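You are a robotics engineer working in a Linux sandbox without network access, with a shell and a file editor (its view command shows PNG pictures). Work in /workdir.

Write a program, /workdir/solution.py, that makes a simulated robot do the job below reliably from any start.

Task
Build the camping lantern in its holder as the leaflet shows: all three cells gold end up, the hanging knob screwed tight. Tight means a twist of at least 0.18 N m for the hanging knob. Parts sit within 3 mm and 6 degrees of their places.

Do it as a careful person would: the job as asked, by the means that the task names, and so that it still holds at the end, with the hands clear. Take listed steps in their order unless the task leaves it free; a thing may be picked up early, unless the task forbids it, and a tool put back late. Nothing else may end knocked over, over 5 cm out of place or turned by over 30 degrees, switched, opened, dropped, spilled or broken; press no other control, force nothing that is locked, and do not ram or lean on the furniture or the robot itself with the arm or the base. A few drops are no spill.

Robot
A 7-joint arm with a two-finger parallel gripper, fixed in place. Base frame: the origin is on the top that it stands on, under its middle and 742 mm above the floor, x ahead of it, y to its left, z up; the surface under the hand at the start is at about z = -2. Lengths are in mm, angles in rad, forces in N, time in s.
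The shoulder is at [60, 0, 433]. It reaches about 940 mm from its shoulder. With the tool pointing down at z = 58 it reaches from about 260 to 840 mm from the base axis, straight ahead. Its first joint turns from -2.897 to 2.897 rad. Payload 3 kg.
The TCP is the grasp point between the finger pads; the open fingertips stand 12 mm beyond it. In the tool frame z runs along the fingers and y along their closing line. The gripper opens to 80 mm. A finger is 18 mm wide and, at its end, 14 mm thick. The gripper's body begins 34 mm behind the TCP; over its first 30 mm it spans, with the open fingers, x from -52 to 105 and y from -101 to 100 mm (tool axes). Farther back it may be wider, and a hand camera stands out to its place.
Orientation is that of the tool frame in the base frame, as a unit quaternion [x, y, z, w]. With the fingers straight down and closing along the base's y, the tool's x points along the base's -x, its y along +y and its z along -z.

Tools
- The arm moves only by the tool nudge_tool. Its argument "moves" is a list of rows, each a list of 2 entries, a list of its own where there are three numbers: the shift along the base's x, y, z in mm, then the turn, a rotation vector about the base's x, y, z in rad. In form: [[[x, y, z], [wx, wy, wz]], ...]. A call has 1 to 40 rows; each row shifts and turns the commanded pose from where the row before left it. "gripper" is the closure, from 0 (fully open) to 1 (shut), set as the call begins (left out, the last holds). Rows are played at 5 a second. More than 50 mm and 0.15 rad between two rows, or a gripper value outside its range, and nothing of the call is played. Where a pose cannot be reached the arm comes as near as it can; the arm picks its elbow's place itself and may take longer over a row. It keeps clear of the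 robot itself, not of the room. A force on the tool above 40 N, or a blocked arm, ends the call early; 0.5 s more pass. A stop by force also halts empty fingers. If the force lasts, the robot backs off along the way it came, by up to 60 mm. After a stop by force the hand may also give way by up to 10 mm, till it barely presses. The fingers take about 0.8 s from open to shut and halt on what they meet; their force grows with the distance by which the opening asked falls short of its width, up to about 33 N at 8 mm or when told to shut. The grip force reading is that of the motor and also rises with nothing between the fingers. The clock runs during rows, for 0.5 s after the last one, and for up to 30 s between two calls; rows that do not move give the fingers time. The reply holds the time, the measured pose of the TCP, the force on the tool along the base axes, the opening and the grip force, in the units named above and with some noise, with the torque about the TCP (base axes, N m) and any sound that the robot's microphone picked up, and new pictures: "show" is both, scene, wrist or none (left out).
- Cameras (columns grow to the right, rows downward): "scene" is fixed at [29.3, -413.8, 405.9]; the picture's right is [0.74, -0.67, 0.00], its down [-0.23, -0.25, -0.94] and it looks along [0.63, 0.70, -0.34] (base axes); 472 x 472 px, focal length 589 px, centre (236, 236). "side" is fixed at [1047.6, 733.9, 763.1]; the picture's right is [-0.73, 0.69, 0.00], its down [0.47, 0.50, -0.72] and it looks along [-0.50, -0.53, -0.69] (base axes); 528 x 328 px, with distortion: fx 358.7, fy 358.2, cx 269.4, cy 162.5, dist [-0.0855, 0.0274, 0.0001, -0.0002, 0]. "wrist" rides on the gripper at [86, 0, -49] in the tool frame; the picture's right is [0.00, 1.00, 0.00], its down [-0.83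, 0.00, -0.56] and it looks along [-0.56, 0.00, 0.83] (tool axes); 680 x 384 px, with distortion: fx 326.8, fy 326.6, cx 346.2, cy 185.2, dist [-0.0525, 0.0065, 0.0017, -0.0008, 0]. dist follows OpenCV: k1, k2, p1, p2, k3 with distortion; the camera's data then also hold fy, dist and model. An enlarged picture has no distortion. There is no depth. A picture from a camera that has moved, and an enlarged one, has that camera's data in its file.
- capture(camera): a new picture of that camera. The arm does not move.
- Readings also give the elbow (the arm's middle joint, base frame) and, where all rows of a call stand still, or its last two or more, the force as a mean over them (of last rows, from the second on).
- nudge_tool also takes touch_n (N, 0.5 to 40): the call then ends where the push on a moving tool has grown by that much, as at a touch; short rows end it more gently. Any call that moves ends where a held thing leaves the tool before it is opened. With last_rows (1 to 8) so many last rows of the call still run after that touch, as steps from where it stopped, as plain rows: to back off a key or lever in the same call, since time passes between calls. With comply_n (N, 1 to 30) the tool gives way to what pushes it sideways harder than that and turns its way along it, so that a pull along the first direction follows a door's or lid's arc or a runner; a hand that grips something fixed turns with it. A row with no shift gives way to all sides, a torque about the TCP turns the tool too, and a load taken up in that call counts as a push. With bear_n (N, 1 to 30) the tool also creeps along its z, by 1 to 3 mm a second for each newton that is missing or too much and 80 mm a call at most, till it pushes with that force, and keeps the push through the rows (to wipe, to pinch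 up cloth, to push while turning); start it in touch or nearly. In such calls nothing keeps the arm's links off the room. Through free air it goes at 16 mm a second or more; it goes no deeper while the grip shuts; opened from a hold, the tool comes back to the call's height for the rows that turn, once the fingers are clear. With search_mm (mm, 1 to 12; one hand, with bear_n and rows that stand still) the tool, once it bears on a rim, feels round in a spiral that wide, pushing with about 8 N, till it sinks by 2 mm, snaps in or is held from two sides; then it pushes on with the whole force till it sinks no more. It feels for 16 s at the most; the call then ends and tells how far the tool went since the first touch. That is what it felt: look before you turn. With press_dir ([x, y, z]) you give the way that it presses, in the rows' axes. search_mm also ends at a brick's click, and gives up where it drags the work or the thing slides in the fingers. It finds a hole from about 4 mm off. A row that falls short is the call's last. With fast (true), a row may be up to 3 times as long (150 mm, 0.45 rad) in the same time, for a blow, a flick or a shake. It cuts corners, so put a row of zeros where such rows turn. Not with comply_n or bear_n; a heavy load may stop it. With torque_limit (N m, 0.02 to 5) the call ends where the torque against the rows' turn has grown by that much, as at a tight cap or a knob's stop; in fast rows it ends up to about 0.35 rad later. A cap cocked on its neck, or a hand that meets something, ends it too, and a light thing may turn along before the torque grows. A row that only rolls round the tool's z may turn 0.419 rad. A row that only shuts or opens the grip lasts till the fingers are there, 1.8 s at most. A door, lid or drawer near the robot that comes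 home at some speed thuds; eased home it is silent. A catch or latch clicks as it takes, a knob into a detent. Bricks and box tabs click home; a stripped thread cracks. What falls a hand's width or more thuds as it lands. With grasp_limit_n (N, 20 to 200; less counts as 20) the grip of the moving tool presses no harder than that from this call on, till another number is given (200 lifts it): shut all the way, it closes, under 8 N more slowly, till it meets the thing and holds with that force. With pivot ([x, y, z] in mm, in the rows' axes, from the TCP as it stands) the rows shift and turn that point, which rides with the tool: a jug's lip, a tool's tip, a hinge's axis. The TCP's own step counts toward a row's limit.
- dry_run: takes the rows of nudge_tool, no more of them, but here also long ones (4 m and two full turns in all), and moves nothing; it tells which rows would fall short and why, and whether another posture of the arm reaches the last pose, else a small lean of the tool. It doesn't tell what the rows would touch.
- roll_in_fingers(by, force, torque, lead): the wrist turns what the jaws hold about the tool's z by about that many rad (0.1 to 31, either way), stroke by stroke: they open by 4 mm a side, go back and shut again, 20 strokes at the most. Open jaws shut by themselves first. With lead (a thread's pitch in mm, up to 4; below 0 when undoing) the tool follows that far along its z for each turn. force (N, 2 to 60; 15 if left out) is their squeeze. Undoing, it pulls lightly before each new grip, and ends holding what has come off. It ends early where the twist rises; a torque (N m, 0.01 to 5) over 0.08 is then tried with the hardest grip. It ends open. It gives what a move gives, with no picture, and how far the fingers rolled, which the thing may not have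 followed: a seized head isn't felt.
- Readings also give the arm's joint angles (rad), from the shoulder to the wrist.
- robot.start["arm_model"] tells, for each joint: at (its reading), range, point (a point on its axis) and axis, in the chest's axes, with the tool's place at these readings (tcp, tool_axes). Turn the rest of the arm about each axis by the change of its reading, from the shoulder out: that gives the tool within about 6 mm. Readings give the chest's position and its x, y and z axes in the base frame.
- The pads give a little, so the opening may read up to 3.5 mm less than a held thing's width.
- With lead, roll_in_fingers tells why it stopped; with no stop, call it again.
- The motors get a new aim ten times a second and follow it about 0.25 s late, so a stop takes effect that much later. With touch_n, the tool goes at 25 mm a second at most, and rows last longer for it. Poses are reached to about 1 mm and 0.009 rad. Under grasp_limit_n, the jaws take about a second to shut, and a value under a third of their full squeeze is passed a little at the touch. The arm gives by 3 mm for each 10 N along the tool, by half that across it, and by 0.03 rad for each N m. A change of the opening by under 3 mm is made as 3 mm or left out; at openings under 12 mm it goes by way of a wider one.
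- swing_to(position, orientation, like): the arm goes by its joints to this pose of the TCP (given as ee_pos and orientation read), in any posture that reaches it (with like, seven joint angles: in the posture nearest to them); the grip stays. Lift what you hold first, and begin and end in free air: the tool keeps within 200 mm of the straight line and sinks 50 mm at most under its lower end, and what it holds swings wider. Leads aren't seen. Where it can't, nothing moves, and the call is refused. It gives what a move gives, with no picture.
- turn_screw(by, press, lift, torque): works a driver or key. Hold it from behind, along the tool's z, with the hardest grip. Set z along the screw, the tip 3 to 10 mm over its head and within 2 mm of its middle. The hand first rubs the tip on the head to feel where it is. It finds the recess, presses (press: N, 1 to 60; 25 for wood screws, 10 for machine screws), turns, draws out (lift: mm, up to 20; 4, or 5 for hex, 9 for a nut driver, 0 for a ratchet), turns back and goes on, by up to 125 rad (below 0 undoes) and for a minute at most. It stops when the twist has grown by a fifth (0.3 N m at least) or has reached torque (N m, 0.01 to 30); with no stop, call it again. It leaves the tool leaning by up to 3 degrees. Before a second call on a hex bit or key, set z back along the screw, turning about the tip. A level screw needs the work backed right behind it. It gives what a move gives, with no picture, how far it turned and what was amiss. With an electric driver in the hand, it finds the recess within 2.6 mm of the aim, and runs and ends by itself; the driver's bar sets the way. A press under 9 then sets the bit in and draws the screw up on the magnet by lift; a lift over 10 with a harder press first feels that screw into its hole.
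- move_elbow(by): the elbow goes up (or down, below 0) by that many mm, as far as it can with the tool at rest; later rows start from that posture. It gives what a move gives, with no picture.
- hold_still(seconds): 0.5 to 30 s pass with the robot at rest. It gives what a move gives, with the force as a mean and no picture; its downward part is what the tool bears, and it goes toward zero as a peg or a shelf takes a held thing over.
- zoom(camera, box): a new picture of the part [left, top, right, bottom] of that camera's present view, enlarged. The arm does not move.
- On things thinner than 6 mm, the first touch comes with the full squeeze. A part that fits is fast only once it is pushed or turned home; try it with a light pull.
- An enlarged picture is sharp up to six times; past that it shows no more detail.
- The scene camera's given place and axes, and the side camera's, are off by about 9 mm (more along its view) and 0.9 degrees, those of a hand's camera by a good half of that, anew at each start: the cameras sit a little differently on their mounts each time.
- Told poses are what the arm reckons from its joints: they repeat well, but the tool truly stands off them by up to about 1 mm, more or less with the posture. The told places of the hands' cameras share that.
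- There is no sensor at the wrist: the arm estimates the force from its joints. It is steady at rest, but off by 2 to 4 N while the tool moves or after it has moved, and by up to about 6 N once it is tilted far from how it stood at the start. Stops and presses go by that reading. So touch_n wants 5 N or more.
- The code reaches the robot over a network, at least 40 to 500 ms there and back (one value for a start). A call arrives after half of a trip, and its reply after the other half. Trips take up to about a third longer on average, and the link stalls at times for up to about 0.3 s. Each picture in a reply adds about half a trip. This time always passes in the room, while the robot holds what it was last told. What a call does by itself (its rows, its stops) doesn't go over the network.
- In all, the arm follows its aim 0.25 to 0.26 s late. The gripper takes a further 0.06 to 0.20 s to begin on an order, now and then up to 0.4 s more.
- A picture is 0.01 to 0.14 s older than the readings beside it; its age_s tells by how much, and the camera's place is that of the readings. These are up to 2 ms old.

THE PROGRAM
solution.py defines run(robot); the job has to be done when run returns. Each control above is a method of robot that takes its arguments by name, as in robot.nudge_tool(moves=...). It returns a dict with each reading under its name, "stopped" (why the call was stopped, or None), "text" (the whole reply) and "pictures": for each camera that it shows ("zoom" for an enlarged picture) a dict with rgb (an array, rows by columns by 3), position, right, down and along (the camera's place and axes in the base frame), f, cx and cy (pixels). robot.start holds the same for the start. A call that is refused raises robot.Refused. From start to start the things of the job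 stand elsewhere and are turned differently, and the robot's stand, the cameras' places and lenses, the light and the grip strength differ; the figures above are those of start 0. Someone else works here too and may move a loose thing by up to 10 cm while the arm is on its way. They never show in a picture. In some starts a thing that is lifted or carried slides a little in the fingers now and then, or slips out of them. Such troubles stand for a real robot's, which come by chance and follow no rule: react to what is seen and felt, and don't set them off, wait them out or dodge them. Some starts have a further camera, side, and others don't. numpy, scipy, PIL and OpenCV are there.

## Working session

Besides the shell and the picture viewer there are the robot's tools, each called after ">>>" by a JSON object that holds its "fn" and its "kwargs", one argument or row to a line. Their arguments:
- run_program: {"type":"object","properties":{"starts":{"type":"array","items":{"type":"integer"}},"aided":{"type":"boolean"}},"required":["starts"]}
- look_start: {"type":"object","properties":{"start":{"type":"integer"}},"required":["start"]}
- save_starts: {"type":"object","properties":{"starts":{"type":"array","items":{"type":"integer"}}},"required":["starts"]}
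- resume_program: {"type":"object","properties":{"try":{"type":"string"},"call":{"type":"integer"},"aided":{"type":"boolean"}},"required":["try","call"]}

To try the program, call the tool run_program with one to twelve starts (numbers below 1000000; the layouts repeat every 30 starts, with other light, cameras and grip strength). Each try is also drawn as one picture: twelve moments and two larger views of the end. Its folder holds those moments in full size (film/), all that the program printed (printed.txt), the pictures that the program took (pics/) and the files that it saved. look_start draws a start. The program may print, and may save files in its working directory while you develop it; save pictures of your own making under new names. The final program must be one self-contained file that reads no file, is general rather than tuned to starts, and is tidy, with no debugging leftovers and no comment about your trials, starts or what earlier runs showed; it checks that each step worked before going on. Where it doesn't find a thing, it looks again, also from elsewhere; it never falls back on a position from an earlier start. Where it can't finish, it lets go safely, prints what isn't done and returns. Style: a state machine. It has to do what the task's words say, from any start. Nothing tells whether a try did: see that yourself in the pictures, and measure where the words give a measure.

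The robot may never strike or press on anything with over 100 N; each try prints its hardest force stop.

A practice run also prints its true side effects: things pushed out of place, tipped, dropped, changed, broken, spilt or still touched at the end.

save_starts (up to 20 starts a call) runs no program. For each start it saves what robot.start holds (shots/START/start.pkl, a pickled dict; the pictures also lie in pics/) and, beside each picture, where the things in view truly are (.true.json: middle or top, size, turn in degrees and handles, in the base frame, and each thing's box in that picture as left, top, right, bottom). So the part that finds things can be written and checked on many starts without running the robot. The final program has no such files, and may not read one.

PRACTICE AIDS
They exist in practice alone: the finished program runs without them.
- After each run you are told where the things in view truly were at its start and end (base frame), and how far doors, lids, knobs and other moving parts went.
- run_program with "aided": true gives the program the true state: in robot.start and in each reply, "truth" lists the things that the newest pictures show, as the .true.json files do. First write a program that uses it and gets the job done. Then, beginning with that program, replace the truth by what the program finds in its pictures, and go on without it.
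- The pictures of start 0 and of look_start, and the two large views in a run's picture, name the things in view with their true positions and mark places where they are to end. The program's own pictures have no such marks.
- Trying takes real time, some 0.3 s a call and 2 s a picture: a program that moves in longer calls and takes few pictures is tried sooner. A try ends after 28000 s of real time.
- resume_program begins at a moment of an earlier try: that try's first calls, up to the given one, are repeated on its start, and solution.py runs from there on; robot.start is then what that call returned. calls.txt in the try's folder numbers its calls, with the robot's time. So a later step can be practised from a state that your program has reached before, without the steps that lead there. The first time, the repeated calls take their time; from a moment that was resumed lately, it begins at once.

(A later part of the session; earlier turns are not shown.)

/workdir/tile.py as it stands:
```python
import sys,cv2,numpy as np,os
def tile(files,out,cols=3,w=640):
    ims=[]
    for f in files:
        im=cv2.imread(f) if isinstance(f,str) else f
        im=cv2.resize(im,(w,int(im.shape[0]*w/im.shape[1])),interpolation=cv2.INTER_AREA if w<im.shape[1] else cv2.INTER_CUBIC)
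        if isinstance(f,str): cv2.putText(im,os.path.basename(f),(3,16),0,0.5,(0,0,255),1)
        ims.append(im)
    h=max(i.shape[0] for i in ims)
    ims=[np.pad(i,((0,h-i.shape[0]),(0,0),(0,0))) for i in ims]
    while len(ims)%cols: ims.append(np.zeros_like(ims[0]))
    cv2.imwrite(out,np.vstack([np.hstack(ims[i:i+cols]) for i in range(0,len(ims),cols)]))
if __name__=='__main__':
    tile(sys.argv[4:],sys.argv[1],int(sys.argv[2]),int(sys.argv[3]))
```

```bash
cd /workdir && cat src/f_room.py src/g_arm.py
```

```text
# ---------------------------------------------------------------- what the hand must keep clear of

OTHER_LEANS = [0, 0.2, -0.2, 0.45, -0.45, -0.7]
REGRIP_COST, CLEARING_COST = 4.0, 6.0


def box_points(low, high, pitch):
    """Points all over the surface of a box."""
    steps = [np.linspace(a, b, int(np.ceil(abs(b - a) / pitch)) + 1) for a, b in zip(low, high)]
    points = np.stack(np.meshgrid(*steps), axis=-1).reshape(-1, 3)
    return points[(np.isclose(points, low) | np.isclose(points, high)).any(axis=1)]


def finger_pieces(gap, pitch, margin=0.0):
    """The pad, the slanted shank and the root of each finger, as points in the tool frame."""
    pad = box_points([-9 - margin, -margin, -6 - margin], [9 + margin, 14 + margin, 12 + margin], pitch)
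    shank = box_points([-10 - margin, 7 - margin, -24], [10 + margin, 15 + margin, -6], pitch)
    shank[:, 1] -= 0.62 * (shank[:, 2] + 6)
    root = box_points([-11 - margin, 17 - margin, -36], [11 + margin, 27 + margin, -24], pitch)
    return [(piece + [0, gap / 2, 0]) * [1, side, 1] for piece in (pad, shank, root) for side in (1, -1)]


HAND = np.vstack([
    box_points([-21, -102, -60], [21, 102, -34], 9),
    box_points([-31, -104, -125], [31, 104, -60], 16),
    box_points([-45, -100, -170], [45, 100, -125], 30),
    box_points([-42, -42, -260], [42, 42, -100], 30),
    box_points([-52, -19, -86], [-25, 19, -45], 6),
    Pose([97, 0, -68], turn([0, -0.6, 0]))(box_points([-14, -17, -14], [14, 17, 14], 7)),
    Pose([58, 0, -91], turn([0, -0.4, 0]))(box_points([-33, -6, -6], [33, 6, 6], 9)),
    np.linspace([35, 0, -20], [80, 0, -45], 8),
])


def outside(*excess):
    """The signed distance from a body, given by how much points exceed it in each direction."""
    excess = np.stack(excess)
    return np.linalg.norm(np.maximum(excess, 0), axis=0) + np.minimum(excess.max(axis=0), 0)


@dataclass
class Post:
    """An upright cylinder that reaches down without end."""
    centre: np.ndarray
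    radius: float
    top: float

    def distance(self, points):
        return outside(level_distance(points, self.centre) - self.radius, points[..., 2] - self.top)


@dataclass
class Block:
    pose: Pose
    half: tuple

    def distance(self, points):
        return outside(*np.moveaxis(np.abs(self.pose.inverse()(points)) - self.half, -1, 0))

    def corners(self):
        return self.pose(box_points(np.negative(self.half), self.half, 999))


ROBOT_PLATE = Block(Pose([-33, 46, 84]), (180, 171, 16))


def robot_bodies(shoulder):
    """The robot's own plate, column and mast."""
    return [ROBOT_PLATE, Post(shoulder, 70, shoulder[2] + 110), Post(np.array([-166, 169, 0]), 55, 2000)]


def leaflet_bodies(leaflet):
    """The leaning leaflet, with a margin, and the wall behind it."""
    return [Block(leaflet @ Pose([0, 15, 108], turn([-0.494, 0, 0])), (222, 58, 160)),
            Block(leaflet @ Pose([0, 220, 0]), (420, 100, 1500))]


def distance_to(bodies, points):
    return np.min([body.distance(points) for body in bodies], axis=0)


def link_clearance(bodies, kinematics, postures):
    """How far the forearm and the wrist stay from the bodies."""
    joints = kinematics.forward(postures)[2]
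    forearm = np.linspace(joints[:, 3], joints[:, 5], 5, axis=1)
    return distance_to(bodies, np.hstack([forearm, joints[:, 6:]])).min(axis=1) - 75


def holding(held, place, azimuth):
    """The tool's pose that stands a held part upright at the place, with the fingers toward the azimuth."""
    R = aligning(tool_rotation(0, 0) @ held.axis, UP) @ tool_rotation(0, 0)
    R = turn(azimuth * UP) @ R
    return Pose(place - R @ held.p, R)


def way_out(place):
    """The direction in which a part leaves its place: up, and away from the robot's plate if that is near."""
    local = ROBOT_PLATE.pose.inverse()(place)
    away = (local - np.clip(local, np.negative(ROBOT_PLATE.half), ROBOT_PLATE.half)) * [1, 1, 0]
    return UP + 0.6 * unit(away) * (np.linalg.norm(away) < 60)


@dataclass(eq=False)
class Part:
    kind: Shape
    pose: Pose

    def bodies(self, margin=0.0):
        return [Post(self.pose.p, radius + margin, self.pose.p[2] + high + margin) for radius, _, high in self.kind.solids]

    def hulls(self, margin=1.5):
        return [self.pose(hull) for hull in self.kind.hulls(margin)]


@dataclass
class Reach:
    """A pose of the tool, the posture for it, how awkward it is, and the loose parts in its way."""
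    cost: float = np.inf
    pose: Pose = None
    posture: np.ndarray = None
    blockers: list = field(default_factory=list)

    @property
    def effort(self):
        return self.cost + CLEARING_COST * len(self.blockers)

    @property
    def free(self):
        return self.cost < np.inf and not self.blockers


class Bench:
    """What stands where, and how the hand can get at it."""

    def __init__(self, arm):
        self.arm = arm
        self.base = self.leaflet = None
        self.loose, self.fitted = [], []

    @property
    def table(self):
        return 0.0 if self.base is None else self.base.p[2]

    def outward(self, place):
        return bearing(place - self.arm.kinematics.shoulder)

    def missing(self, kind):
        return ORDER.count(kind) > sum(part.kind is kind for part in self.loose + self.fitted)

    def fixtures(self):
        return robot_bodies(self.arm.kinematics.shoulder) + (leaflet_bodies(self.leaflet) if self.leaflet else [])

    def lantern(self):
        if self.base is None:
            return []
        sizes = (BASE_RADIUS + 2, BASE_HEIGHT - 12), (ROD_RADIUS, ROD_HEIGHT)
        return ([Block(self.base, half) for half in HOLDER] + [b for part in self.fitted for b in part.bodies()]
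                + [Post(self.base.p, radius, self.table + height) for radius, height in sizes])

    def obstacles(self):
        return self.fixtures() + self.lantern() + [body for part in self.loose for body in part.bodies()]

    def hulls(self, before=None, eye=None):
        """What the known things fill; or only those that may hide a part from the eye."""
        things, hulls = self.loose + self.fitted + [Part(BASE, self.base)], [ROBOT_PLATE.corners()]
        if before is None:
            hulls += [Block(self.base, np.add(HOLDER[0], 2)).corners()]
            hulls += [self.leaflet(LEAFLET_CORNERS)] if self.leaflet else []
        else:
            near = level_distance(before.pose.p, eye) - 10
            things = [thing for thing in things if level_distance(thing.pose.p, eye) < near]
            hulls *= bool(ROBOT_PLATE.distance(np.linspace(before.pose.p, eye, 100)).min() < before.kind.radius)
        return hulls + [hull for thing in things for hull in thing.hulls()]

    def is_vacant(self, places, kind):
        """Which of the places a part of that kind could stand at."""
        return distance_to(self.obstacles(), places + UP) > 0.6 * kind.radius

    def best(self, poses, gap, bodies, ignored=None, dislike=0.0, way=None):
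        """The least awkward of the poses: the least strain, the most room, the least dislike."""
        kinematics, top = self.arm.kinematics, [Post(np.zeros(3), 5000, self.table)]
        others = [part for part in self.loose if part is not ignored]
        hand = np.vstack([HAND] + finger_pieces(gap, 6))
        hands = np.array([pose(hand) for pose in poses])
        if way is not None and way[:2].any():
            hands = np.hstack([hands + rise * way for rise in (0, 25, 50, 75)])
        room = distance_to(bodies, hands).min(axis=1)
        free = np.flatnonzero((room > 3) & (hands[..., 2].min(axis=1) > self.table + 2.5))
        if not len(free):
            return Reach()
        blocked = np.zeros((len(poses), len(others)), bool)
        for k, part in enumerate(others):
            beside = distance_to(part.bodies(3), hands).min(axis=1)
            blocked[:, k] = beside < 3
            room = np.where(blocked[:, k], room, np.minimum(room, beside))
        postures, cost = kinematics.postures([poses[k] for k in free])
        index = np.repeat(free, len(cost) // len(free))
        cost += (dislike + 6 * np.exp(-np.abs(room) / 8))[index]
        cost += 0.02 * ((postures - self.arm.joints) ** 2).sum(axis=1)
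        links = link_clearance(bodies + top + [b for part in others for b in part.bodies()], kinematics, postures)
        cost += np.where(links > 0, np.exp(-np.abs(links) / 15), np.inf)
        k = (cost + CLEARING_COST * blocked.sum(axis=1)[index]).argmin()
        return Reach(cost[k], poses[index[k]], postures[k], [others[i] for i in np.flatnonzero(blocked[index[k]])])

    def plan_grip(self, part):
        """A grip with the lean that the part is fitted with, unless another and a regrip are less effort."""
        kind, plans = part.kind, []
        for leans, dislike in (([kind.lean], 0), (OTHER_LEANS, REGRIP_COST)):
            if not plans or plans[0].effort > REGRIP_COST:
                poses = [holding(kind.held(lean), part.pose.p, azimuth) for lean in leans for azimuth in AZIMUTHS]
                dislike = dislike * (1 + 0.3 * np.repeat(np.abs(leans), len(AZIMUTHS)))
                plans.append(self.best(poses, kind.opening, self.fixtures() + self.lantern(), part, dislike,
                                       way_out(part.pose.p)))
        return min(plans, key=lambda plan: plan.effort)

    def plan_fit(self, kind, held, seat):
        """A cell goes in with the fingers toward the rod; the knob goes on where the wrist can turn far."""
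        azimuths, bodies = AZIMUTHS, self.fixtures()
        if kind is CELL:
            azimuths, bodies = bearing(self.base.p - seat) + np.linspace(-0.7, 0.7, 15), bodies + self.lantern()
        if kind is KNOB:
            azimuths = self.outward(seat) + np.array([1.8, 2.1, 2.4])
        return self.best([holding(held, seat, azimuth) for azimuth in azimuths], kind.width + 8, bodies)

    def free_seats(self, kind):
        seats = [place + kind.seat * UP for place in (self.base(WELLS) if kind is CELL else [self.base.p])]
        return [seat for seat in seats
                if all(level_distance(seat, part.pose.p) > 10 for part in self.fitted if part.kind is kind)]

    def free_places(self, kind):
        """Roomy places near the holder and well within reach, the best first."""
        places = np.vstack([self.base.p + radius * heading(AZIMUTHS) for radius in (170, 200)])
        reach = level_distance(places, self.arm.kinematics.shoulder)
        room = distance_to(self.obstacles(), places + UP) - kind.radius
        merit = np.minimum(room, 80) - np.abs(reach - 520) / 6
        return [places[k] for k in np.argsort(-merit) if room[k] > 20]


# ---------------------------------------------------------------- the arm

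class Trouble(Exception):
    """A step did not go as planned."""


def line(start, goal, step, swing=0.13):
    """Evenly spaced poses from just after `start` to `goal`."""
    shift, twist = goal.p - start.p, turn_between(start.R, goal.R)
    count = int(np.ceil(max(np.linalg.norm(shift) / step, np.linalg.norm(twist) / swing, 1)))
    return [Pose(start.p + shift * k / count, turn(twist * k / count) @ start.R) for k in range(1, count + 1)]


def apart(a, b):
    """How far two poses differ; a rad counts as about 100 mm."""
    return np.linalg.norm(a.p - b.p) + 70 * np.linalg.norm(a.R - b.R)


def azimuth_and_lean(R):
    azimuth = np.arctan2(-R[..., 0, 1], R[..., 1, 1])
    return azimuth, np.arctan2((R[..., 2] * heading(azimuth)).sum(axis=-1), -R[..., 2, 2])


class Arm:
    """The robot's controls in absolute poses, and the hand's camera."""

    def __init__(self, robot):
        self.robot = robot
        self.kinematics = Kinematics(robot.start)
        self.read(robot.start)
        self.aim = self.pose
        self.lens = View(robot.start["pictures"]["wrist"])
        self.told_camera = self.pose.inverse() @ self.lens.told
        self.mount = Pose(np.zeros(3))

    def read(self, reply):
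        self.pose = Pose(reply["ee_pos"], Rotation.from_quat(reply["orientation"]).as_matrix())
        self.joints = np.array(reply["joint angles"])
        self.force, self.torque = np.array(reply["ft_force"]), np.array(reply["torque"])
        self.gap, self.stopped = reply["finger_gap"], reply["stopped"]

    def follow(self, poses, **options):
        """Plays the poses as rows; False if something stopped the arm before the last."""
        for first in range(0, len(poses), 40):
            path = [self.aim] + poses[first:first + 40]
            rows = [[(b.p - a.p).tolist(), turn_between(a.R, b.R).tolist()] for a, b in zip(path, path[1:])]
            self.read(self.robot.nudge_tool(moves=rows, **options))
            self.aim = path[-1]
            if self.stopped:
                passed = [pose for a, b in zip(path, path[1:]) for pose in [a] + line(a, b, 0.3, 0.01)]
                self.aim = min(passed, key=self.miss)
            if "bear_n" in options or self.miss(self.aim) > 12:
                self.aim = self.pose
            if self.stopped or self.miss(path[-1]) > 12:
                return False
        return True

    def miss(self, pose):
        return apart(self.pose, pose)

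    def move(self, goal, step=40.0):
        """Goes straight to the goal through free air."""
        if apart(self.aim, goal) > 0.2 and not self.follow(line(self.aim, goal, step)):
            raise Trouble(f"a move ended early ({self.stopped})")

    def feel(self, goal, force=6.0, step=3.0):
        """Goes slowly toward the goal; True if it got there without a touch."""
        return self.follow(line(self.aim, goal, step), touch_n=force)

    def set_gap(self, gap):
        self.follow([self.aim] * 2, gripper=float(np.clip(1 - gap / FULL_GAP, 0, 1)))

    def raised(self, pose, height):
        """The pose at that height or higher, and not too near the robot's column."""
        away = (pose.p - self.kinematics.shoulder) * [1, 1, 0]
        push = max(0.0, 310 - np.linalg.norm(away)) * unit(away)
        return pose.shifted(push + max(0.0, height - pose.p[2]) * UP)

    def travel(self, goal, posture, height):
        """Goes to the goal by way of that height, and arrives in about that posture."""
        start, end = self.raised(self.aim, height), self.raised(goal, height)
        self.move(start)
        posture = self.kinematics.solve([end], posture)[0][0]
        count = int(np.abs(posture - self.joints).max() / 1.2) + 2
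        stations = np.linspace(self.joints, posture, count)[1:]
        places = np.linspace(start.p, end.p, count)[1:]
        poses = [self.raised(Pose(p, R), height) for p, R in zip(places, self.kinematics.forward(stations)[1])]
        stations = self.kinematics.solve(poses, stations)[0]
        for station, p, R in list(zip(stations, *self.kinematics.forward(stations)[:2]))[:-1]:
            self.swing(Pose(p, R), station)
        self.swing(end, posture)
        self.move(end)
        self.move(goal)

    def swing(self, pose, posture):
        """Goes to the pose by the joints, if the robot finds a way."""
        try:
            self.read(self.robot.swing_to(position=pose.p.tolist(), like=posture.tolist(),
                                          orientation=Rotation.from_matrix(pose.R).as_quat().tolist()))
        except self.robot.Refused:
            return
        self.aim = pose if self.miss(pose) < 6 else self.pose
        if self.stopped:
            raise Trouble(f"a swing ended early ({self.stopped})")

    def looking(self, target, azimuth, slant, distance):
        """The tool's pose that aims the camera at the target, slanting toward that azimuth."""
        along = self.told_camera.axis
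        R = tool_rotation(azimuth, slant - angle_between(along, UP))
        return Pose(target - R @ self.told_camera(distance * UP), R)

    def picture(self, points=None):
        """The hand camera's view, enlarged to the given points, with the fingers marked unseen."""
        size = np.array(self.lens.rgb.shape[1::-1])
        low, high = np.zeros(2), size
        if points is not None:
            pixels = self.lens.pixels((self.pose @ self.told_camera @ self.mount).inverse()(points))
            low = np.clip(pixels.min(axis=0), 0, size - 40)
            high = np.clip(pixels.max(axis=0), low + 40, size)
        reply = self.robot.zoom(camera="wrist", box=[int(v) for v in (*low, *high)])
        view = View(reply["pictures"]["zoom"], self.mount)
        self.pose = view.told @ self.told_camera.inverse()
        return view.behind([self.pose(piece) for piece in finger_pieces(self.gap, 100, margin=1.0)])
```

```bash
cd /workdir && cat src/h_scout.py src/i_job.py dev.py dev_x.py build.sh
```

```text
# ---------------------------------------------------------------- looking for things

CRUISE = 320.0      # height of the TCP over the table between places

# Views of the base that tell the camera's mount: azimuth, slant, distance, and how far aside it aims.
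CALIBRATION_VIEWS = [(-np.pi / 2, 0.3, 300, 110), (0, 0.65, 380, 0), (0, 0.2, 270, 0),
                     (np.pi / 2, 0.3, 300, -110), (np.pi, 0.55, 360, 0)]
# Where a survey looks, outward and to the left of the holder; the first three always.
SURVEY_AIMS = [(0, 0), (270, 0), (-250, 0), (120, 200), (-140, 200), (-140, -200), (120, -200), (400, 0)]


class Scout:
    """Finds things with the cameras and keeps the bench up to date."""

    def __init__(self, arm, bench):
        self.arm, self.bench = arm, bench

    def look_at(self, target, distance, azimuths=AZIMUTHS[::3], slants=(0, 0.2, 0.4, 0.6)):
        """Aims the hand's camera at the target, if it can; the first slant is the best."""
        arm, bench = self.arm, self.bench
        poses = [arm.looking(target, azimuth, slant, distance) for slant in slants for azimuth in azimuths]
        dislike = 4 * np.repeat(np.subtract(slants, slants[0]), len(azimuths)) ** 2
        reach = bench.best(poses, FULL_GAP, bench.obstacles(), dislike=dislike)
        if reach.free:
            arm.travel(reach.pose, reach.posture, bench.table + CRUISE)
        return reach.free

    def fit_base(self, place):
        """The base's rough pose and the view that shows it, if it stands near the place."""
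        if self.look_at(place, 430):
            place = spot_base(self.arm.picture())
            if place is not None:
                view = self.arm.picture(place + BASE_HEIGHT * UP + 80 * heading(AZIMUTHS))
                base, fit = fit_pose(view, BASE, Pose(place), 16, 20, spin=True)
                show(view, BASE, base, fit, Pose(place))
                if fit.match > 0.6:
                    return base, view
        return None

    def calibrate(self, base, view):
        """Measures the base and the camera's mount from views all round."""
        arm, views, bases = self.arm, [view], [base]
        top, outward = base.p + BASE_HEIGHT * UP, self.bench.outward(base.p)
        for azimuth, slant, distance, aside in CALIBRATION_VIEWS:
            target = top + aside * heading(outward + azimuth + np.pi / 2)
            if self.look_at(target, distance, outward + azimuth + np.array([0, -0.2, 0.2]), [slant]):
                view = arm.picture(top + 62 * heading(AZIMUTHS))
                seen, fit = fit_pose(view, BASE, base, 16, 16)
                note('  calview', fit.match)
                if fit.match > 0.5:
                    views, bases = views + [view], bases + [seen]
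        mount, base, fit = calibrate(views, bases)
        note('CAL', fit.x[:3], fit.x[3:6] * 1000, base.p, fit.match)
        if len(views) < 4 or fit.match < 0.7:
            raise Trouble("the views of the base do not agree")
        arm.mount, views[0].pose = mount, views[0].told @ mount
        self.bench.base = square_with_holder(views[0], base)

    def close_up(self, part, margin=12):
        view = self.arm.picture(np.vstack(part.hulls(margin)))
        return view.behind(self.bench.hulls(part, view.pose.p))

    def confirm(self, part, view=None):
        """Whether the part stands about where it is thought to; if so, its pose is made exact."""
        zoomed = view is None
        view = self.close_up(part) if view is None else view.behind(self.bench.hulls(part, view.pose.p))
        pose, fit = fit_pose(view, part.kind, part.pose, 5, spin=True)
        if zoomed: show(view, part.kind, pose, fit, part.pose)
        if fit.match < 0.6 or fit.seen < 0.5 or face_level(view, part.kind, pose) < 0:
            return False
        part.pose = pose
        return True

    def scan(self, view):
        """Checks the loose parts in the present view, and looks in it for the missing ones."""
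        bench = self.bench
        for part in list(bench.loose):
            outline = view.project(np.vstack(part.hulls()))
            visible = view.behind(bench.hulls(part, view.pose.p)).shows(outline).mean() > 0.9
            if visible and not self.confirm(part, view) and not self.confirm(part):
                note('GONE', part.kind.name, part.pose.p)
                bench.loose.remove(part)
        for kind in filter(bench.missing, dict.fromkeys(ORDER)):
            places = spot_parts(view.behind(bench.hulls()), kind, bench.table)
            for place in places[bench.is_vacant(places, kind)][:8]:
                part = Part(kind, Pose(place))
                if bench.missing(kind) and self.confirm(part, view) and self.confirm(part):
                    note('FOUND', kind.name, part.pose.p)
                    bench.loose.append(part)

    def survey_views(self, aims):
        """Wide views of the table, each taken when it is asked for."""
        outward = self.bench.outward(self.bench.base.p)
        for aim in aims:
            target = Pose(self.bench.base.p, turn(outward * UP))([*aim, 0])
            if self.look_at(target, 490, outward + AZIMUTHS[::12], (0, 0.15, -0.15, 0.3, -0.3, 0.5, -0.5)):
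                yield self.arm.picture()

    def held_pose(self, kind, held):
        """A held part's pose in the tool frame, as the camera sees it now."""
        view = self.arm.picture(np.vstack(Part(kind, self.arm.pose @ held).hulls(12)))
        expected = self.arm.pose @ held
        pose, fit = fit_pose(view, kind, expected, 1.5)
        slid, slid_fit = fit_pose(view, kind, expected, 5, 8, 0.15, spin=True)
        note('  hold steady %.2f slid %.2f' % (fit.match, slid_fit.match))
        if slid_fit.match > fit.match + 0.12:
            pose, fit = slid, slid_fit
        show(view, kind, pose, fit, expected)
        if fit.match < 0.4:
            raise Trouble(f"the {kind.name} does not show in the fingers as it should")
        return self.arm.pose.inverse() @ pose


# ---------------------------------------------------------------- the job

TIGHT = 0.33            # N m on the knob; the task asks for 0.18 at least
THREAD_LEAD = 1.0
MOST_TROUBLES, MOST_STEPS = 14, 300


class Job:
    """The state machine. Each state is a method that does one step and returns the next state."""

    def __init__(self, robot):
        self.robot, self.arm = robot, Arm(robot)
        self.bench = Bench(self.arm)
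        self.scout = Scout(self.arm, self.bench)
        self.part = None        # the part in work
        self.held = None        # its pose in the tool frame, while the hand has it
        self.reach = None       # the plan for its grip or its fitting
        self.seat = None        # where it is to go
        self.troubles = 0

    def run(self):
        state = self.find_holder
        for _ in range(MOST_STEPS):
            note('STATE', state.__name__)
            try:
                state = state()
            except (Trouble, self.robot.Refused) as trouble:
                print(f"{state.__name__}: {trouble}")
                note('TROUBLE', trouble)
                self.troubles += 1
                state = self.recover if self.troubles <= MOST_TROUBLES else None
            if state is None:
                break
        self.finish()

    @property
    def due(self):
        """The kind of part that is to go on next."""
        return ORDER[len(self.bench.fitted)]

    def go(self, pose, posture):
        self.arm.travel(pose, posture, self.bench.table + CRUISE)

    def rise(self):
        self.arm.move(self.arm.raised(self.arm.aim, self.bench.table + CRUISE))

    def has_part(self):
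        return self.held is not None and abs(self.arm.gap - self.part.kind.width) < 4

    def check_hold(self):
        if not self.has_part():
            raise Trouble(f"the {self.part.kind.name} has left the fingers")
        self.held = self.scout.held_pose(self.part.kind, self.held)

    def height_over(self, place):
        return (self.arm.pose @ self.held).p[2] - place[2]

    def over(self, place, height):
        """The tool's pose that has the held part upright at that height over the place."""
        return holding(self.held, place + height * UP, azimuth_and_lean(self.reach.pose.R)[0])

    # ---- states

    def find_holder(self):
        pictures = self.robot.start["pictures"]
        places = [spot_base(View(pictures[camera])) for camera in ("scene", "side", "wrist") if camera in pictures]
        for place in [place for place in places if place is not None] + list(550 * heading(np.arange(2, -2, -0.7))):
            found = self.scout.fit_base(place)
            if found:
                self.scout.calibrate(*found)
                return self.find_leaflet
        raise Trouble("the lantern base is nowhere to be seen")

    def find_leaflet(self):
        self.bench.leaflet = spot_leaflet(list(self.scout.survey_views(SURVEY_AIMS[2::-1])), self.bench.base.p)
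        return self.survey

    def survey(self):
        self.arm.set_gap(FULL_GAP)
        for view in self.scout.survey_views(SURVEY_AIMS):
            self.scout.scan(view)
            if not any(map(self.bench.missing, ORDER)):
                break
        if not any(part.kind is self.due for part in self.bench.loose):
            print(f"no {self.due.name} is to be seen")
            return None
        return self.choose

    def choose(self):
        """Chooses the part to take: the one that is due, unless another stands in the way of that."""
        bench, kind = self.bench, self.due
        grips = {part: bench.plan_grip(part) for part in bench.loose if part.kind is kind}
        if not grips:
            return self.survey
        fits = [(bench.plan_fit(kind, kind.held(kind.lean), seat), seat) for seat in bench.free_seats(kind)]
        fit, self.seat = max(fits, key=lambda planned: planned[0].cost)
        part = min(grips, key=lambda part: grips[part].effort - CLEARING_COST * (part in fit.blockers))
        note('CHOOSE', kind.name, [(round(g.cost, 1), len(g.blockers)) for g in grips.values()], [(round(g.cost, 1), len(g.blockers)) for g, _ in fits])
        if fit.cost == np.inf:
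            print(f"the hand cannot get at the place of the {kind.name}")
            return None
        self.part = next((other for other in grips[part].blockers + fit.blockers if other is not part), part)
        return self.inspect

    def inspect(self):
        """Looks whether the part and its neighbours still stand as they did, and plans the grip."""
        before = list(self.bench.loose)
        self.arm.set_gap(FULL_GAP)
        if self.scout.look_at(self.part.pose.p, 410):
            self.scout.scan(self.arm.picture())
        if len(self.bench.loose) < len(before):
            return self.survey
        if self.bench.loose != before or self.part not in before:
            return self.choose
        self.reach = self.bench.plan_grip(self.part)
        if self.reach.blockers:
            self.part = self.reach.blockers[0]
            self.reach = self.bench.plan_grip(self.part)
        if not self.reach.free:
            raise Trouble(f"the hand cannot get at the {self.part.kind.name}")
        return self.grip

    def grip(self):
        arm, part, kind = self.arm, self.part, self.part.kind
        way, planned = way_out(part.pose.p), part.pose.p
        note('GRIP', kind.name, planned, np.array(azimuth_and_lean(self.reach.pose.R)), self.reach.cost, self.reach.posture)
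        arm.set_gap(kind.opening)
        self.go(self.reach.pose.shifted(100 * way), self.reach.posture)
        if not arm.feel(self.reach.pose.shifted((kind.height - kind.grip + 22) * way), 10, 5):
            raise Trouble(f"the hand met something over the {kind.name}")
        if not self.scout.confirm(part):
            self.bench.loose.remove(part)
            return self.inspect
        goal = self.reach.pose.shifted(part.pose.p - planned)
        if not (arm.feel(goal.shifted((kind.height - kind.grip + 8) * way), 8, 5) and arm.feel(goal, 8, 4)):
            raise Trouble(f"the hand met something beside the {kind.name}")
        arm.set_gap(0)
        self.held = arm.pose.inverse() @ part.pose
        self.bench.loose.remove(part)
        self.check_hold()
        arm.move(goal.shifted(100 * way), 20)
        lean = azimuth_and_lean(goal.R)[1]
        return self.carry if kind is self.due and abs(lean - kind.lean) < 0.05 else self.set_down

    def set_down(self):
        """Stands the held part at a free place, out of the way and easy to take again."""
        arm, bench, kind = self.arm, self.bench, self.part.kind
        for place in bench.free_places(kind)[:6]:
            poses = [holding(self.held, place, azimuth) for azimuth in AZIMUTHS]
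            self.reach = bench.best(poses, kind.opening, bench.obstacles())
            if self.reach.free:
                break
        else:
            raise Trouble(f"there is no free place for the {kind.name}")
        note('SETDOWN', kind.name, place, self.reach.cost)
        self.go(self.over(place, 100), self.reach.posture)
        self.check_hold()
        if not arm.feel(self.over(place, 8), 8, 5) or arm.feel(self.over(place, -8), 6, 2):
            raise Trouble(f"the {kind.name} did not come to stand on the table")
        bench.loose.append(Part(kind, Pose([*(arm.pose @ self.held).p[:2], bench.table])))
        self.held = None
        arm.set_gap(kind.opening)
        self.rise()
        return self.choose

    def carry(self):
        kind = self.part.kind
        self.reach = self.bench.plan_fit(kind, self.held, self.seat)
        note('FIT', kind.name, self.reach.cost, len(self.reach.blockers), self.reach.posture)
        if not self.reach.free:
            return self.set_down
        planned = self.held
        self.go(self.over(self.seat, ROD_HEIGHT + 25 - kind.seat), self.reach.posture)
        self.check_hold()
        return self.carry if apart(planned, self.held) > 2.5 else self.insert

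    def insert(self):
        """Lowers the part by touch; where it catches on the way, the hand feels round for the opening."""
        arm, kind, seat = self.arm, self.part.kind, self.seat
        mouth = kind.entry - kind.seat
        arm.move(self.over(seat, ROD_HEIGHT + 16 - kind.seat), 5)
        if kind.entry < ROD_HEIGHT:
            if not arm.feel(self.over(seat, mouth + 14), 8, 5):
                raise Trouble(f"the {kind.name} met something on its way down")
            self.check_hold()
        note('  err', (arm.pose @ self.held).p - seat)
        arm.feel(self.over(seat, mouth + 5), 7, 3)
        note('  err', (arm.pose @ self.held).p - seat)
        for _ in range(3):
            arm.feel(self.over(seat, kind.short - 6), 6, 2.5)
            note('  DOWN', kind.name, (arm.pose @ self.held).p - seat)
            if self.height_over(seat) > kind.short + 1.8:
                arm.follow([arm.aim] * 3, bear_n=8, search_mm=3, press_dir=[0, 0, -1])
                note('  SEARCH', kind.name, (arm.pose @ self.held).p - seat)
            if not self.has_part():
                break
            if self.height_over(seat) < kind.short + 1.8:
                return self.screw if kind is KNOB else self.release
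            arm.move(arm.aim.shifted(6 * UP), 3)
            self.check_hold()
        raise Trouble(f"the {kind.name} did not go home")

    def screw(self):
        rolled = 0.0
        while rolled < 70:
            reply = self.robot.roll_in_fingers(by=25, force=20, torque=TIGHT, lead=THREAD_LEAD)
            self.arm.read(reply)
            self.arm.aim = self.arm.pose
            rolled += max(abs(reply["fingers rolled"]), 5)
            if reply["stopped"]:
                return self.release
        raise Trouble("the knob did not come tight")

    def release(self):
        """Lets go, and looks whether the part sits where it should."""
        arm, kind = self.arm, self.part.kind
        self.held = None
        arm.set_gap(max(kind.width + 8, arm.gap))
        arm.move(arm.aim.shifted(55 * UP), 15)
        part = Part(kind, Pose(self.seat))
        view = self.scout.close_up(part)
        pose, fit = fit_pose(view, kind, part.pose, 0.6, 8, spin=True)
        show(view, kind, pose, fit, part.pose)
        self.bench.fitted.append(part)
        self.rise()
        return None if kind is KNOB else self.choose

    def recover(self):
        """Gets the hand clear after trouble."""
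        if self.has_part():
            self.rise()
            return self.set_down
        if self.held is not None:
            self.held = None
            self.arm.set_gap(self.part.kind.width + 8)
        self.rise()
        return self.survey if self.bench.base else self.find_holder

    def finish(self):
        """Leaves the hand empty and clear, and tells what is not done."""
        for step in ([self.rise, self.set_down] if self.has_part() else []) + [self.recover]:
            try:
                step()
            except (Trouble, self.robot.Refused) as trouble:
                print(f"{step.__name__}: {trouble}")
        left = [kind.name for kind in ORDER[len(self.bench.fitted):]]
        print("Not done: " + ", ".join(left) if left else "The lantern is built.")


def run(robot):
    Job(robot).run()


# ================= dev
import pickle,time,builtins,traceback
np.set_printoptions(suppress=True,precision=2,linewidth=200,legacy='1.25')
LOG=None; SHOWN=[]; STATE={'n':0,'truth':{}}
def note(*a): builtins.print(*[round(x,2) if isinstance(x,float) else x for x in a],file=LOG,flush=True)
def pack(v): return dict(rgb=v.rgb.astype(np.uint8),f=v.f,cx=v.centre[0]+.5,cy=v.centre[1]+.5,position=v.pose.p,right=v.pose.R[:,0],down=v.pose.R[:,1],along=v.pose.R[:,2],clear=v.clear)
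def show(v,shape,pose,fit,prior):
    im=v.rgb[:,:,::-1].astype(np.uint8).copy()
    P=shape.outline((pose.inverse()@v.pose).p)[0]; uv=v.project(pose(P))
    for u in uv[v.shows(uv)]: cv2.circle(im,tuple(np.round(u*16).astype(int).tolist()),14,(0,0,255),-1,cv2.LINE_AA,4)
    cv2.imwrite('m%03d.jpg'%STATE['n'],im)
    T=STATE['job'].arm.pose
    SHOWN.append(dict(n=STATE['n'],view=pack(v),name=shape.name,pose=(pose.p,pose.R),prior=(prior.p,prior.R),tool=(T.p,T.R),truth=STATE.get('last')))
    F=turn(UP*azimuth_and_lean(T.R)[0])
    note('  see',STATE['n'],shape.name,pose.p,'d(fwd,left,up)',(pose.p-prior.p)@F,'tilt',np.degrees(pose.axis@F)[:2],'m%.2f w%.2f s%.2f'%(fit.match,fit.weakest,fit.seen))
class Spy:
    def __init__(s,r): s._r=r; s.start=r.start; s.Refused=r.Refused
    def __getattr__(s,name):
        def call(**k):
            STATE['n']+=1
            try: r=getattr(s._r,name)(**k)
            except s.Refused as e: note('   #%d'%STATE['n'],name,'REFUSED',e); raise
            if r.get('truth'):
                T=r['truth']; T=T['things'] if isinstance(T,dict) else T; STATE['last']=T
            if 'ee_pos' in r:
                o={a:b for a,b in k.items() if a not in('moves','position','orientation','like')}
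                std=('time','ee_pos','orientation','ft_force','torque','finger_gap','grasp_force','joint angles','elbow','chest','truth','pictures','joints allow','mean force')
                extra=[l for l in r['text'].split('\n') if l and not l.startswith(std)]
                note('   #%d'%STATE['n'],name[:5],len(k.get('moves',[])),o or '','t%.0f'%r['time'],np.array(r['ee_pos']),'F',np.array(r['ft_force']),'g',r['finger_gap'],' | '.join(extra).replace('the force on the tool changed by as much as was asked','touch').split('; the commanded')[0][:500])
            return r
        return call
def run(robot):
    global LOG
    LOG=open('log.txt','w'); job=STATE['job']=Job(Spy(robot))
    try: job.run()
    except Exception: note(traceback.format_exc()); builtins.print(traceback.format_exc()[-600:])
    pickle.dump(dict(shown=SHOWN,base=job.bench.base and (job.bench.base.p,job.bench.base.R),mount=(job.arm.mount.p,job.arm.mount.R)),open('data.pkl','wb'))
MOST_TROUBLES=2
#!/bin/bash
cd /workdir; cat src/*.py "$@" > solution.py; python3 -m py_compile solution.py
```

```bash
cd /workdir && cat lib.py && cat t_plan.py && ls runs runs/012_start3 | head -120
```

```text
import os; os.environ['OMP_NUM_THREADS']='1'; os.environ['OPENBLAS_NUM_THREADS']='1'
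import pickle,json,glob,re,sys,time
for f in sorted(glob.glob('/workdir/src/*.py')): exec(compile(open(f).read(),f,'exec'))
from tile import tile
np.set_printoptions(suppress=True,precision=2,linewidth=200,legacy='1.25')
def unpack(p,mount=None):
    v=View(p,mount); v.clear=p['clear'].copy(); return v
NAMES={'large cell':CELL,'lamp deck':DECK,'diffuser tube':DIFFUSER,'lantern globe':GLOBE,'lantern hood':HOOD,'hanging knob':KNOB}
def draw(im,v,shape,pose,c=(0,0,255)):
    P=shape.outline((pose.inverse()@v.pose).p)[0]; uv=v.project(pose(P))
    for u in uv[v.shows(uv)]: cv2.circle(im,tuple(np.round(u*16).astype(int).tolist()),10,c,-1,cv2.LINE_AA,4)
    return im
def bgr(v): return v.rgb[:,:,::-1].astype(np.uint8).copy()

def things(s):
    th={}
    for f in glob.glob(f'/workdir/shots/{s%30}/pics/*.true.json'):
        for t in json.load(open(f))['things']: th[(t['name'],tuple(t['centre']))]=t
    return list(th.values())
from lib import *
class FA: pass
def setup(s):
    S=pickle.load(open(f'shots/{s}/start.pkl','rb')); a=FA(); a.kinematics=Kinematics(S); a.joints=np.array(S['joint angles']); B=Bench(a); T=things(s)
    b=[t for t in T if t['name']=='lantern base'][0]; z=b['foot_top_z'][1]-175
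    B.base=Pose([*b['centre'][:2],z],turn(UP*np.radians(b['yaw']+30)))
    for t in T:
        if t['name'] in NAMES: B.loose.append(Part(NAMES[t['name']],Pose([*t['centre'][:2],z])))
        if 'leaflet' in t['name']: B.fixed+=leaflet_bodies(Pose([*t['centre'][:2],z],turn(UP*np.radians(t['yaw']))))
    return B
if __name__=='__main__':
  for s in range(int(sys.argv[1]),int(sys.argv[2])):
    B=setup(s); o=f'{s:2d} n{len(B.loose)}{len(B.fixed)} '
    f=lambda r:'%4.1f'%r.cost if r.cost<99 else '   -'
    for seat in B.free_seats(CELL):
        o+='[%4d'%np.degrees(wrap(bearing(B.base.p-seat)-B.outward(seat)))
        o+=''.join(f(B.plan_fit(CELL,CELL.held(l),seat,*[p for p in B.loose if p.kind is CELL])) for l in CELL.leans)
        B.fitted=[Part(CELL,Pose(w)) for w in B.free_seats(CELL) if np.linalg.norm(w-seat)>1]
        o+=' |'+''.join(f(B.plan_fit(CELL,CELL.held(l),seat,*B.loose)) for l in CELL.leans)+']'; B.fitted=[]
    for p in sorted(B.loose,key=lambda p:ORDER.index(p.kind)):
        r=[B.plan_grip(p,[l]) for l in p.kind.leans]
        if min(x.cost for x in r)>3: o+=' '+p.kind.name[-4:]+''.join(f(x) for x in r)+'/'+f(B.plan_grip(p,[0,.2,-.2,.45,-.45,-.7]))
        if p.kind is not CELL: B.loose=[x for x in B.loose if x is not p and x.kind is not CELL]
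    print(o,flush=True)
runs:
003_start3
004_start9
005_start9
006_start9
007_start0
007_start11
008_start1
008_start10
008_start12
008_start14
008_start2
008_start21
008_start22
008_start26
008_start3
008_start4
008_start6
008_start7
009_start1
009_start2
009_start9
010_start1
010_start3
010_start9
011_start9
012_start1
012_start2
012_start3
012_start9

runs/012_start3:
calls.txt
data.pkl
film
film.png
log.txt
m003.jpg
m039.jpg
m040.jpg
m041.jpg
m042.jpg
m043.jpg
m044.jpg
m045.jpg
m052.jpg
m062.jpg
m068.jpg
m078.jpg
m084.jpg
m094.jpg
m100.jpg
m110.jpg
m116.jpg
m126.jpg
m132.jpg
m142.jpg
m148.jpg
m158.jpg
m164.jpg
m174.jpg
m180.jpg
m190.jpg
m196.jpg
m206.jpg
m212.jpg
m222.jpg
m228.jpg
m238.jpg
m244.jpg
m254.jpg
m260.jpg
m270.jpg
m276.jpg
m286.jpg
m292.jpg
m302.jpg
m308.jpg
m318.jpg
m324.jpg
m334.jpg
m340.jpg
m350.jpg
m356.jpg
m366.jpg
m370.jpg
m378.jpg
m389.jpg
m395.jpg
m405.jpg
m409.jpg
m417.jpg
m431.jpg
m435.jpg
pics
printed.txt
solution.py
```

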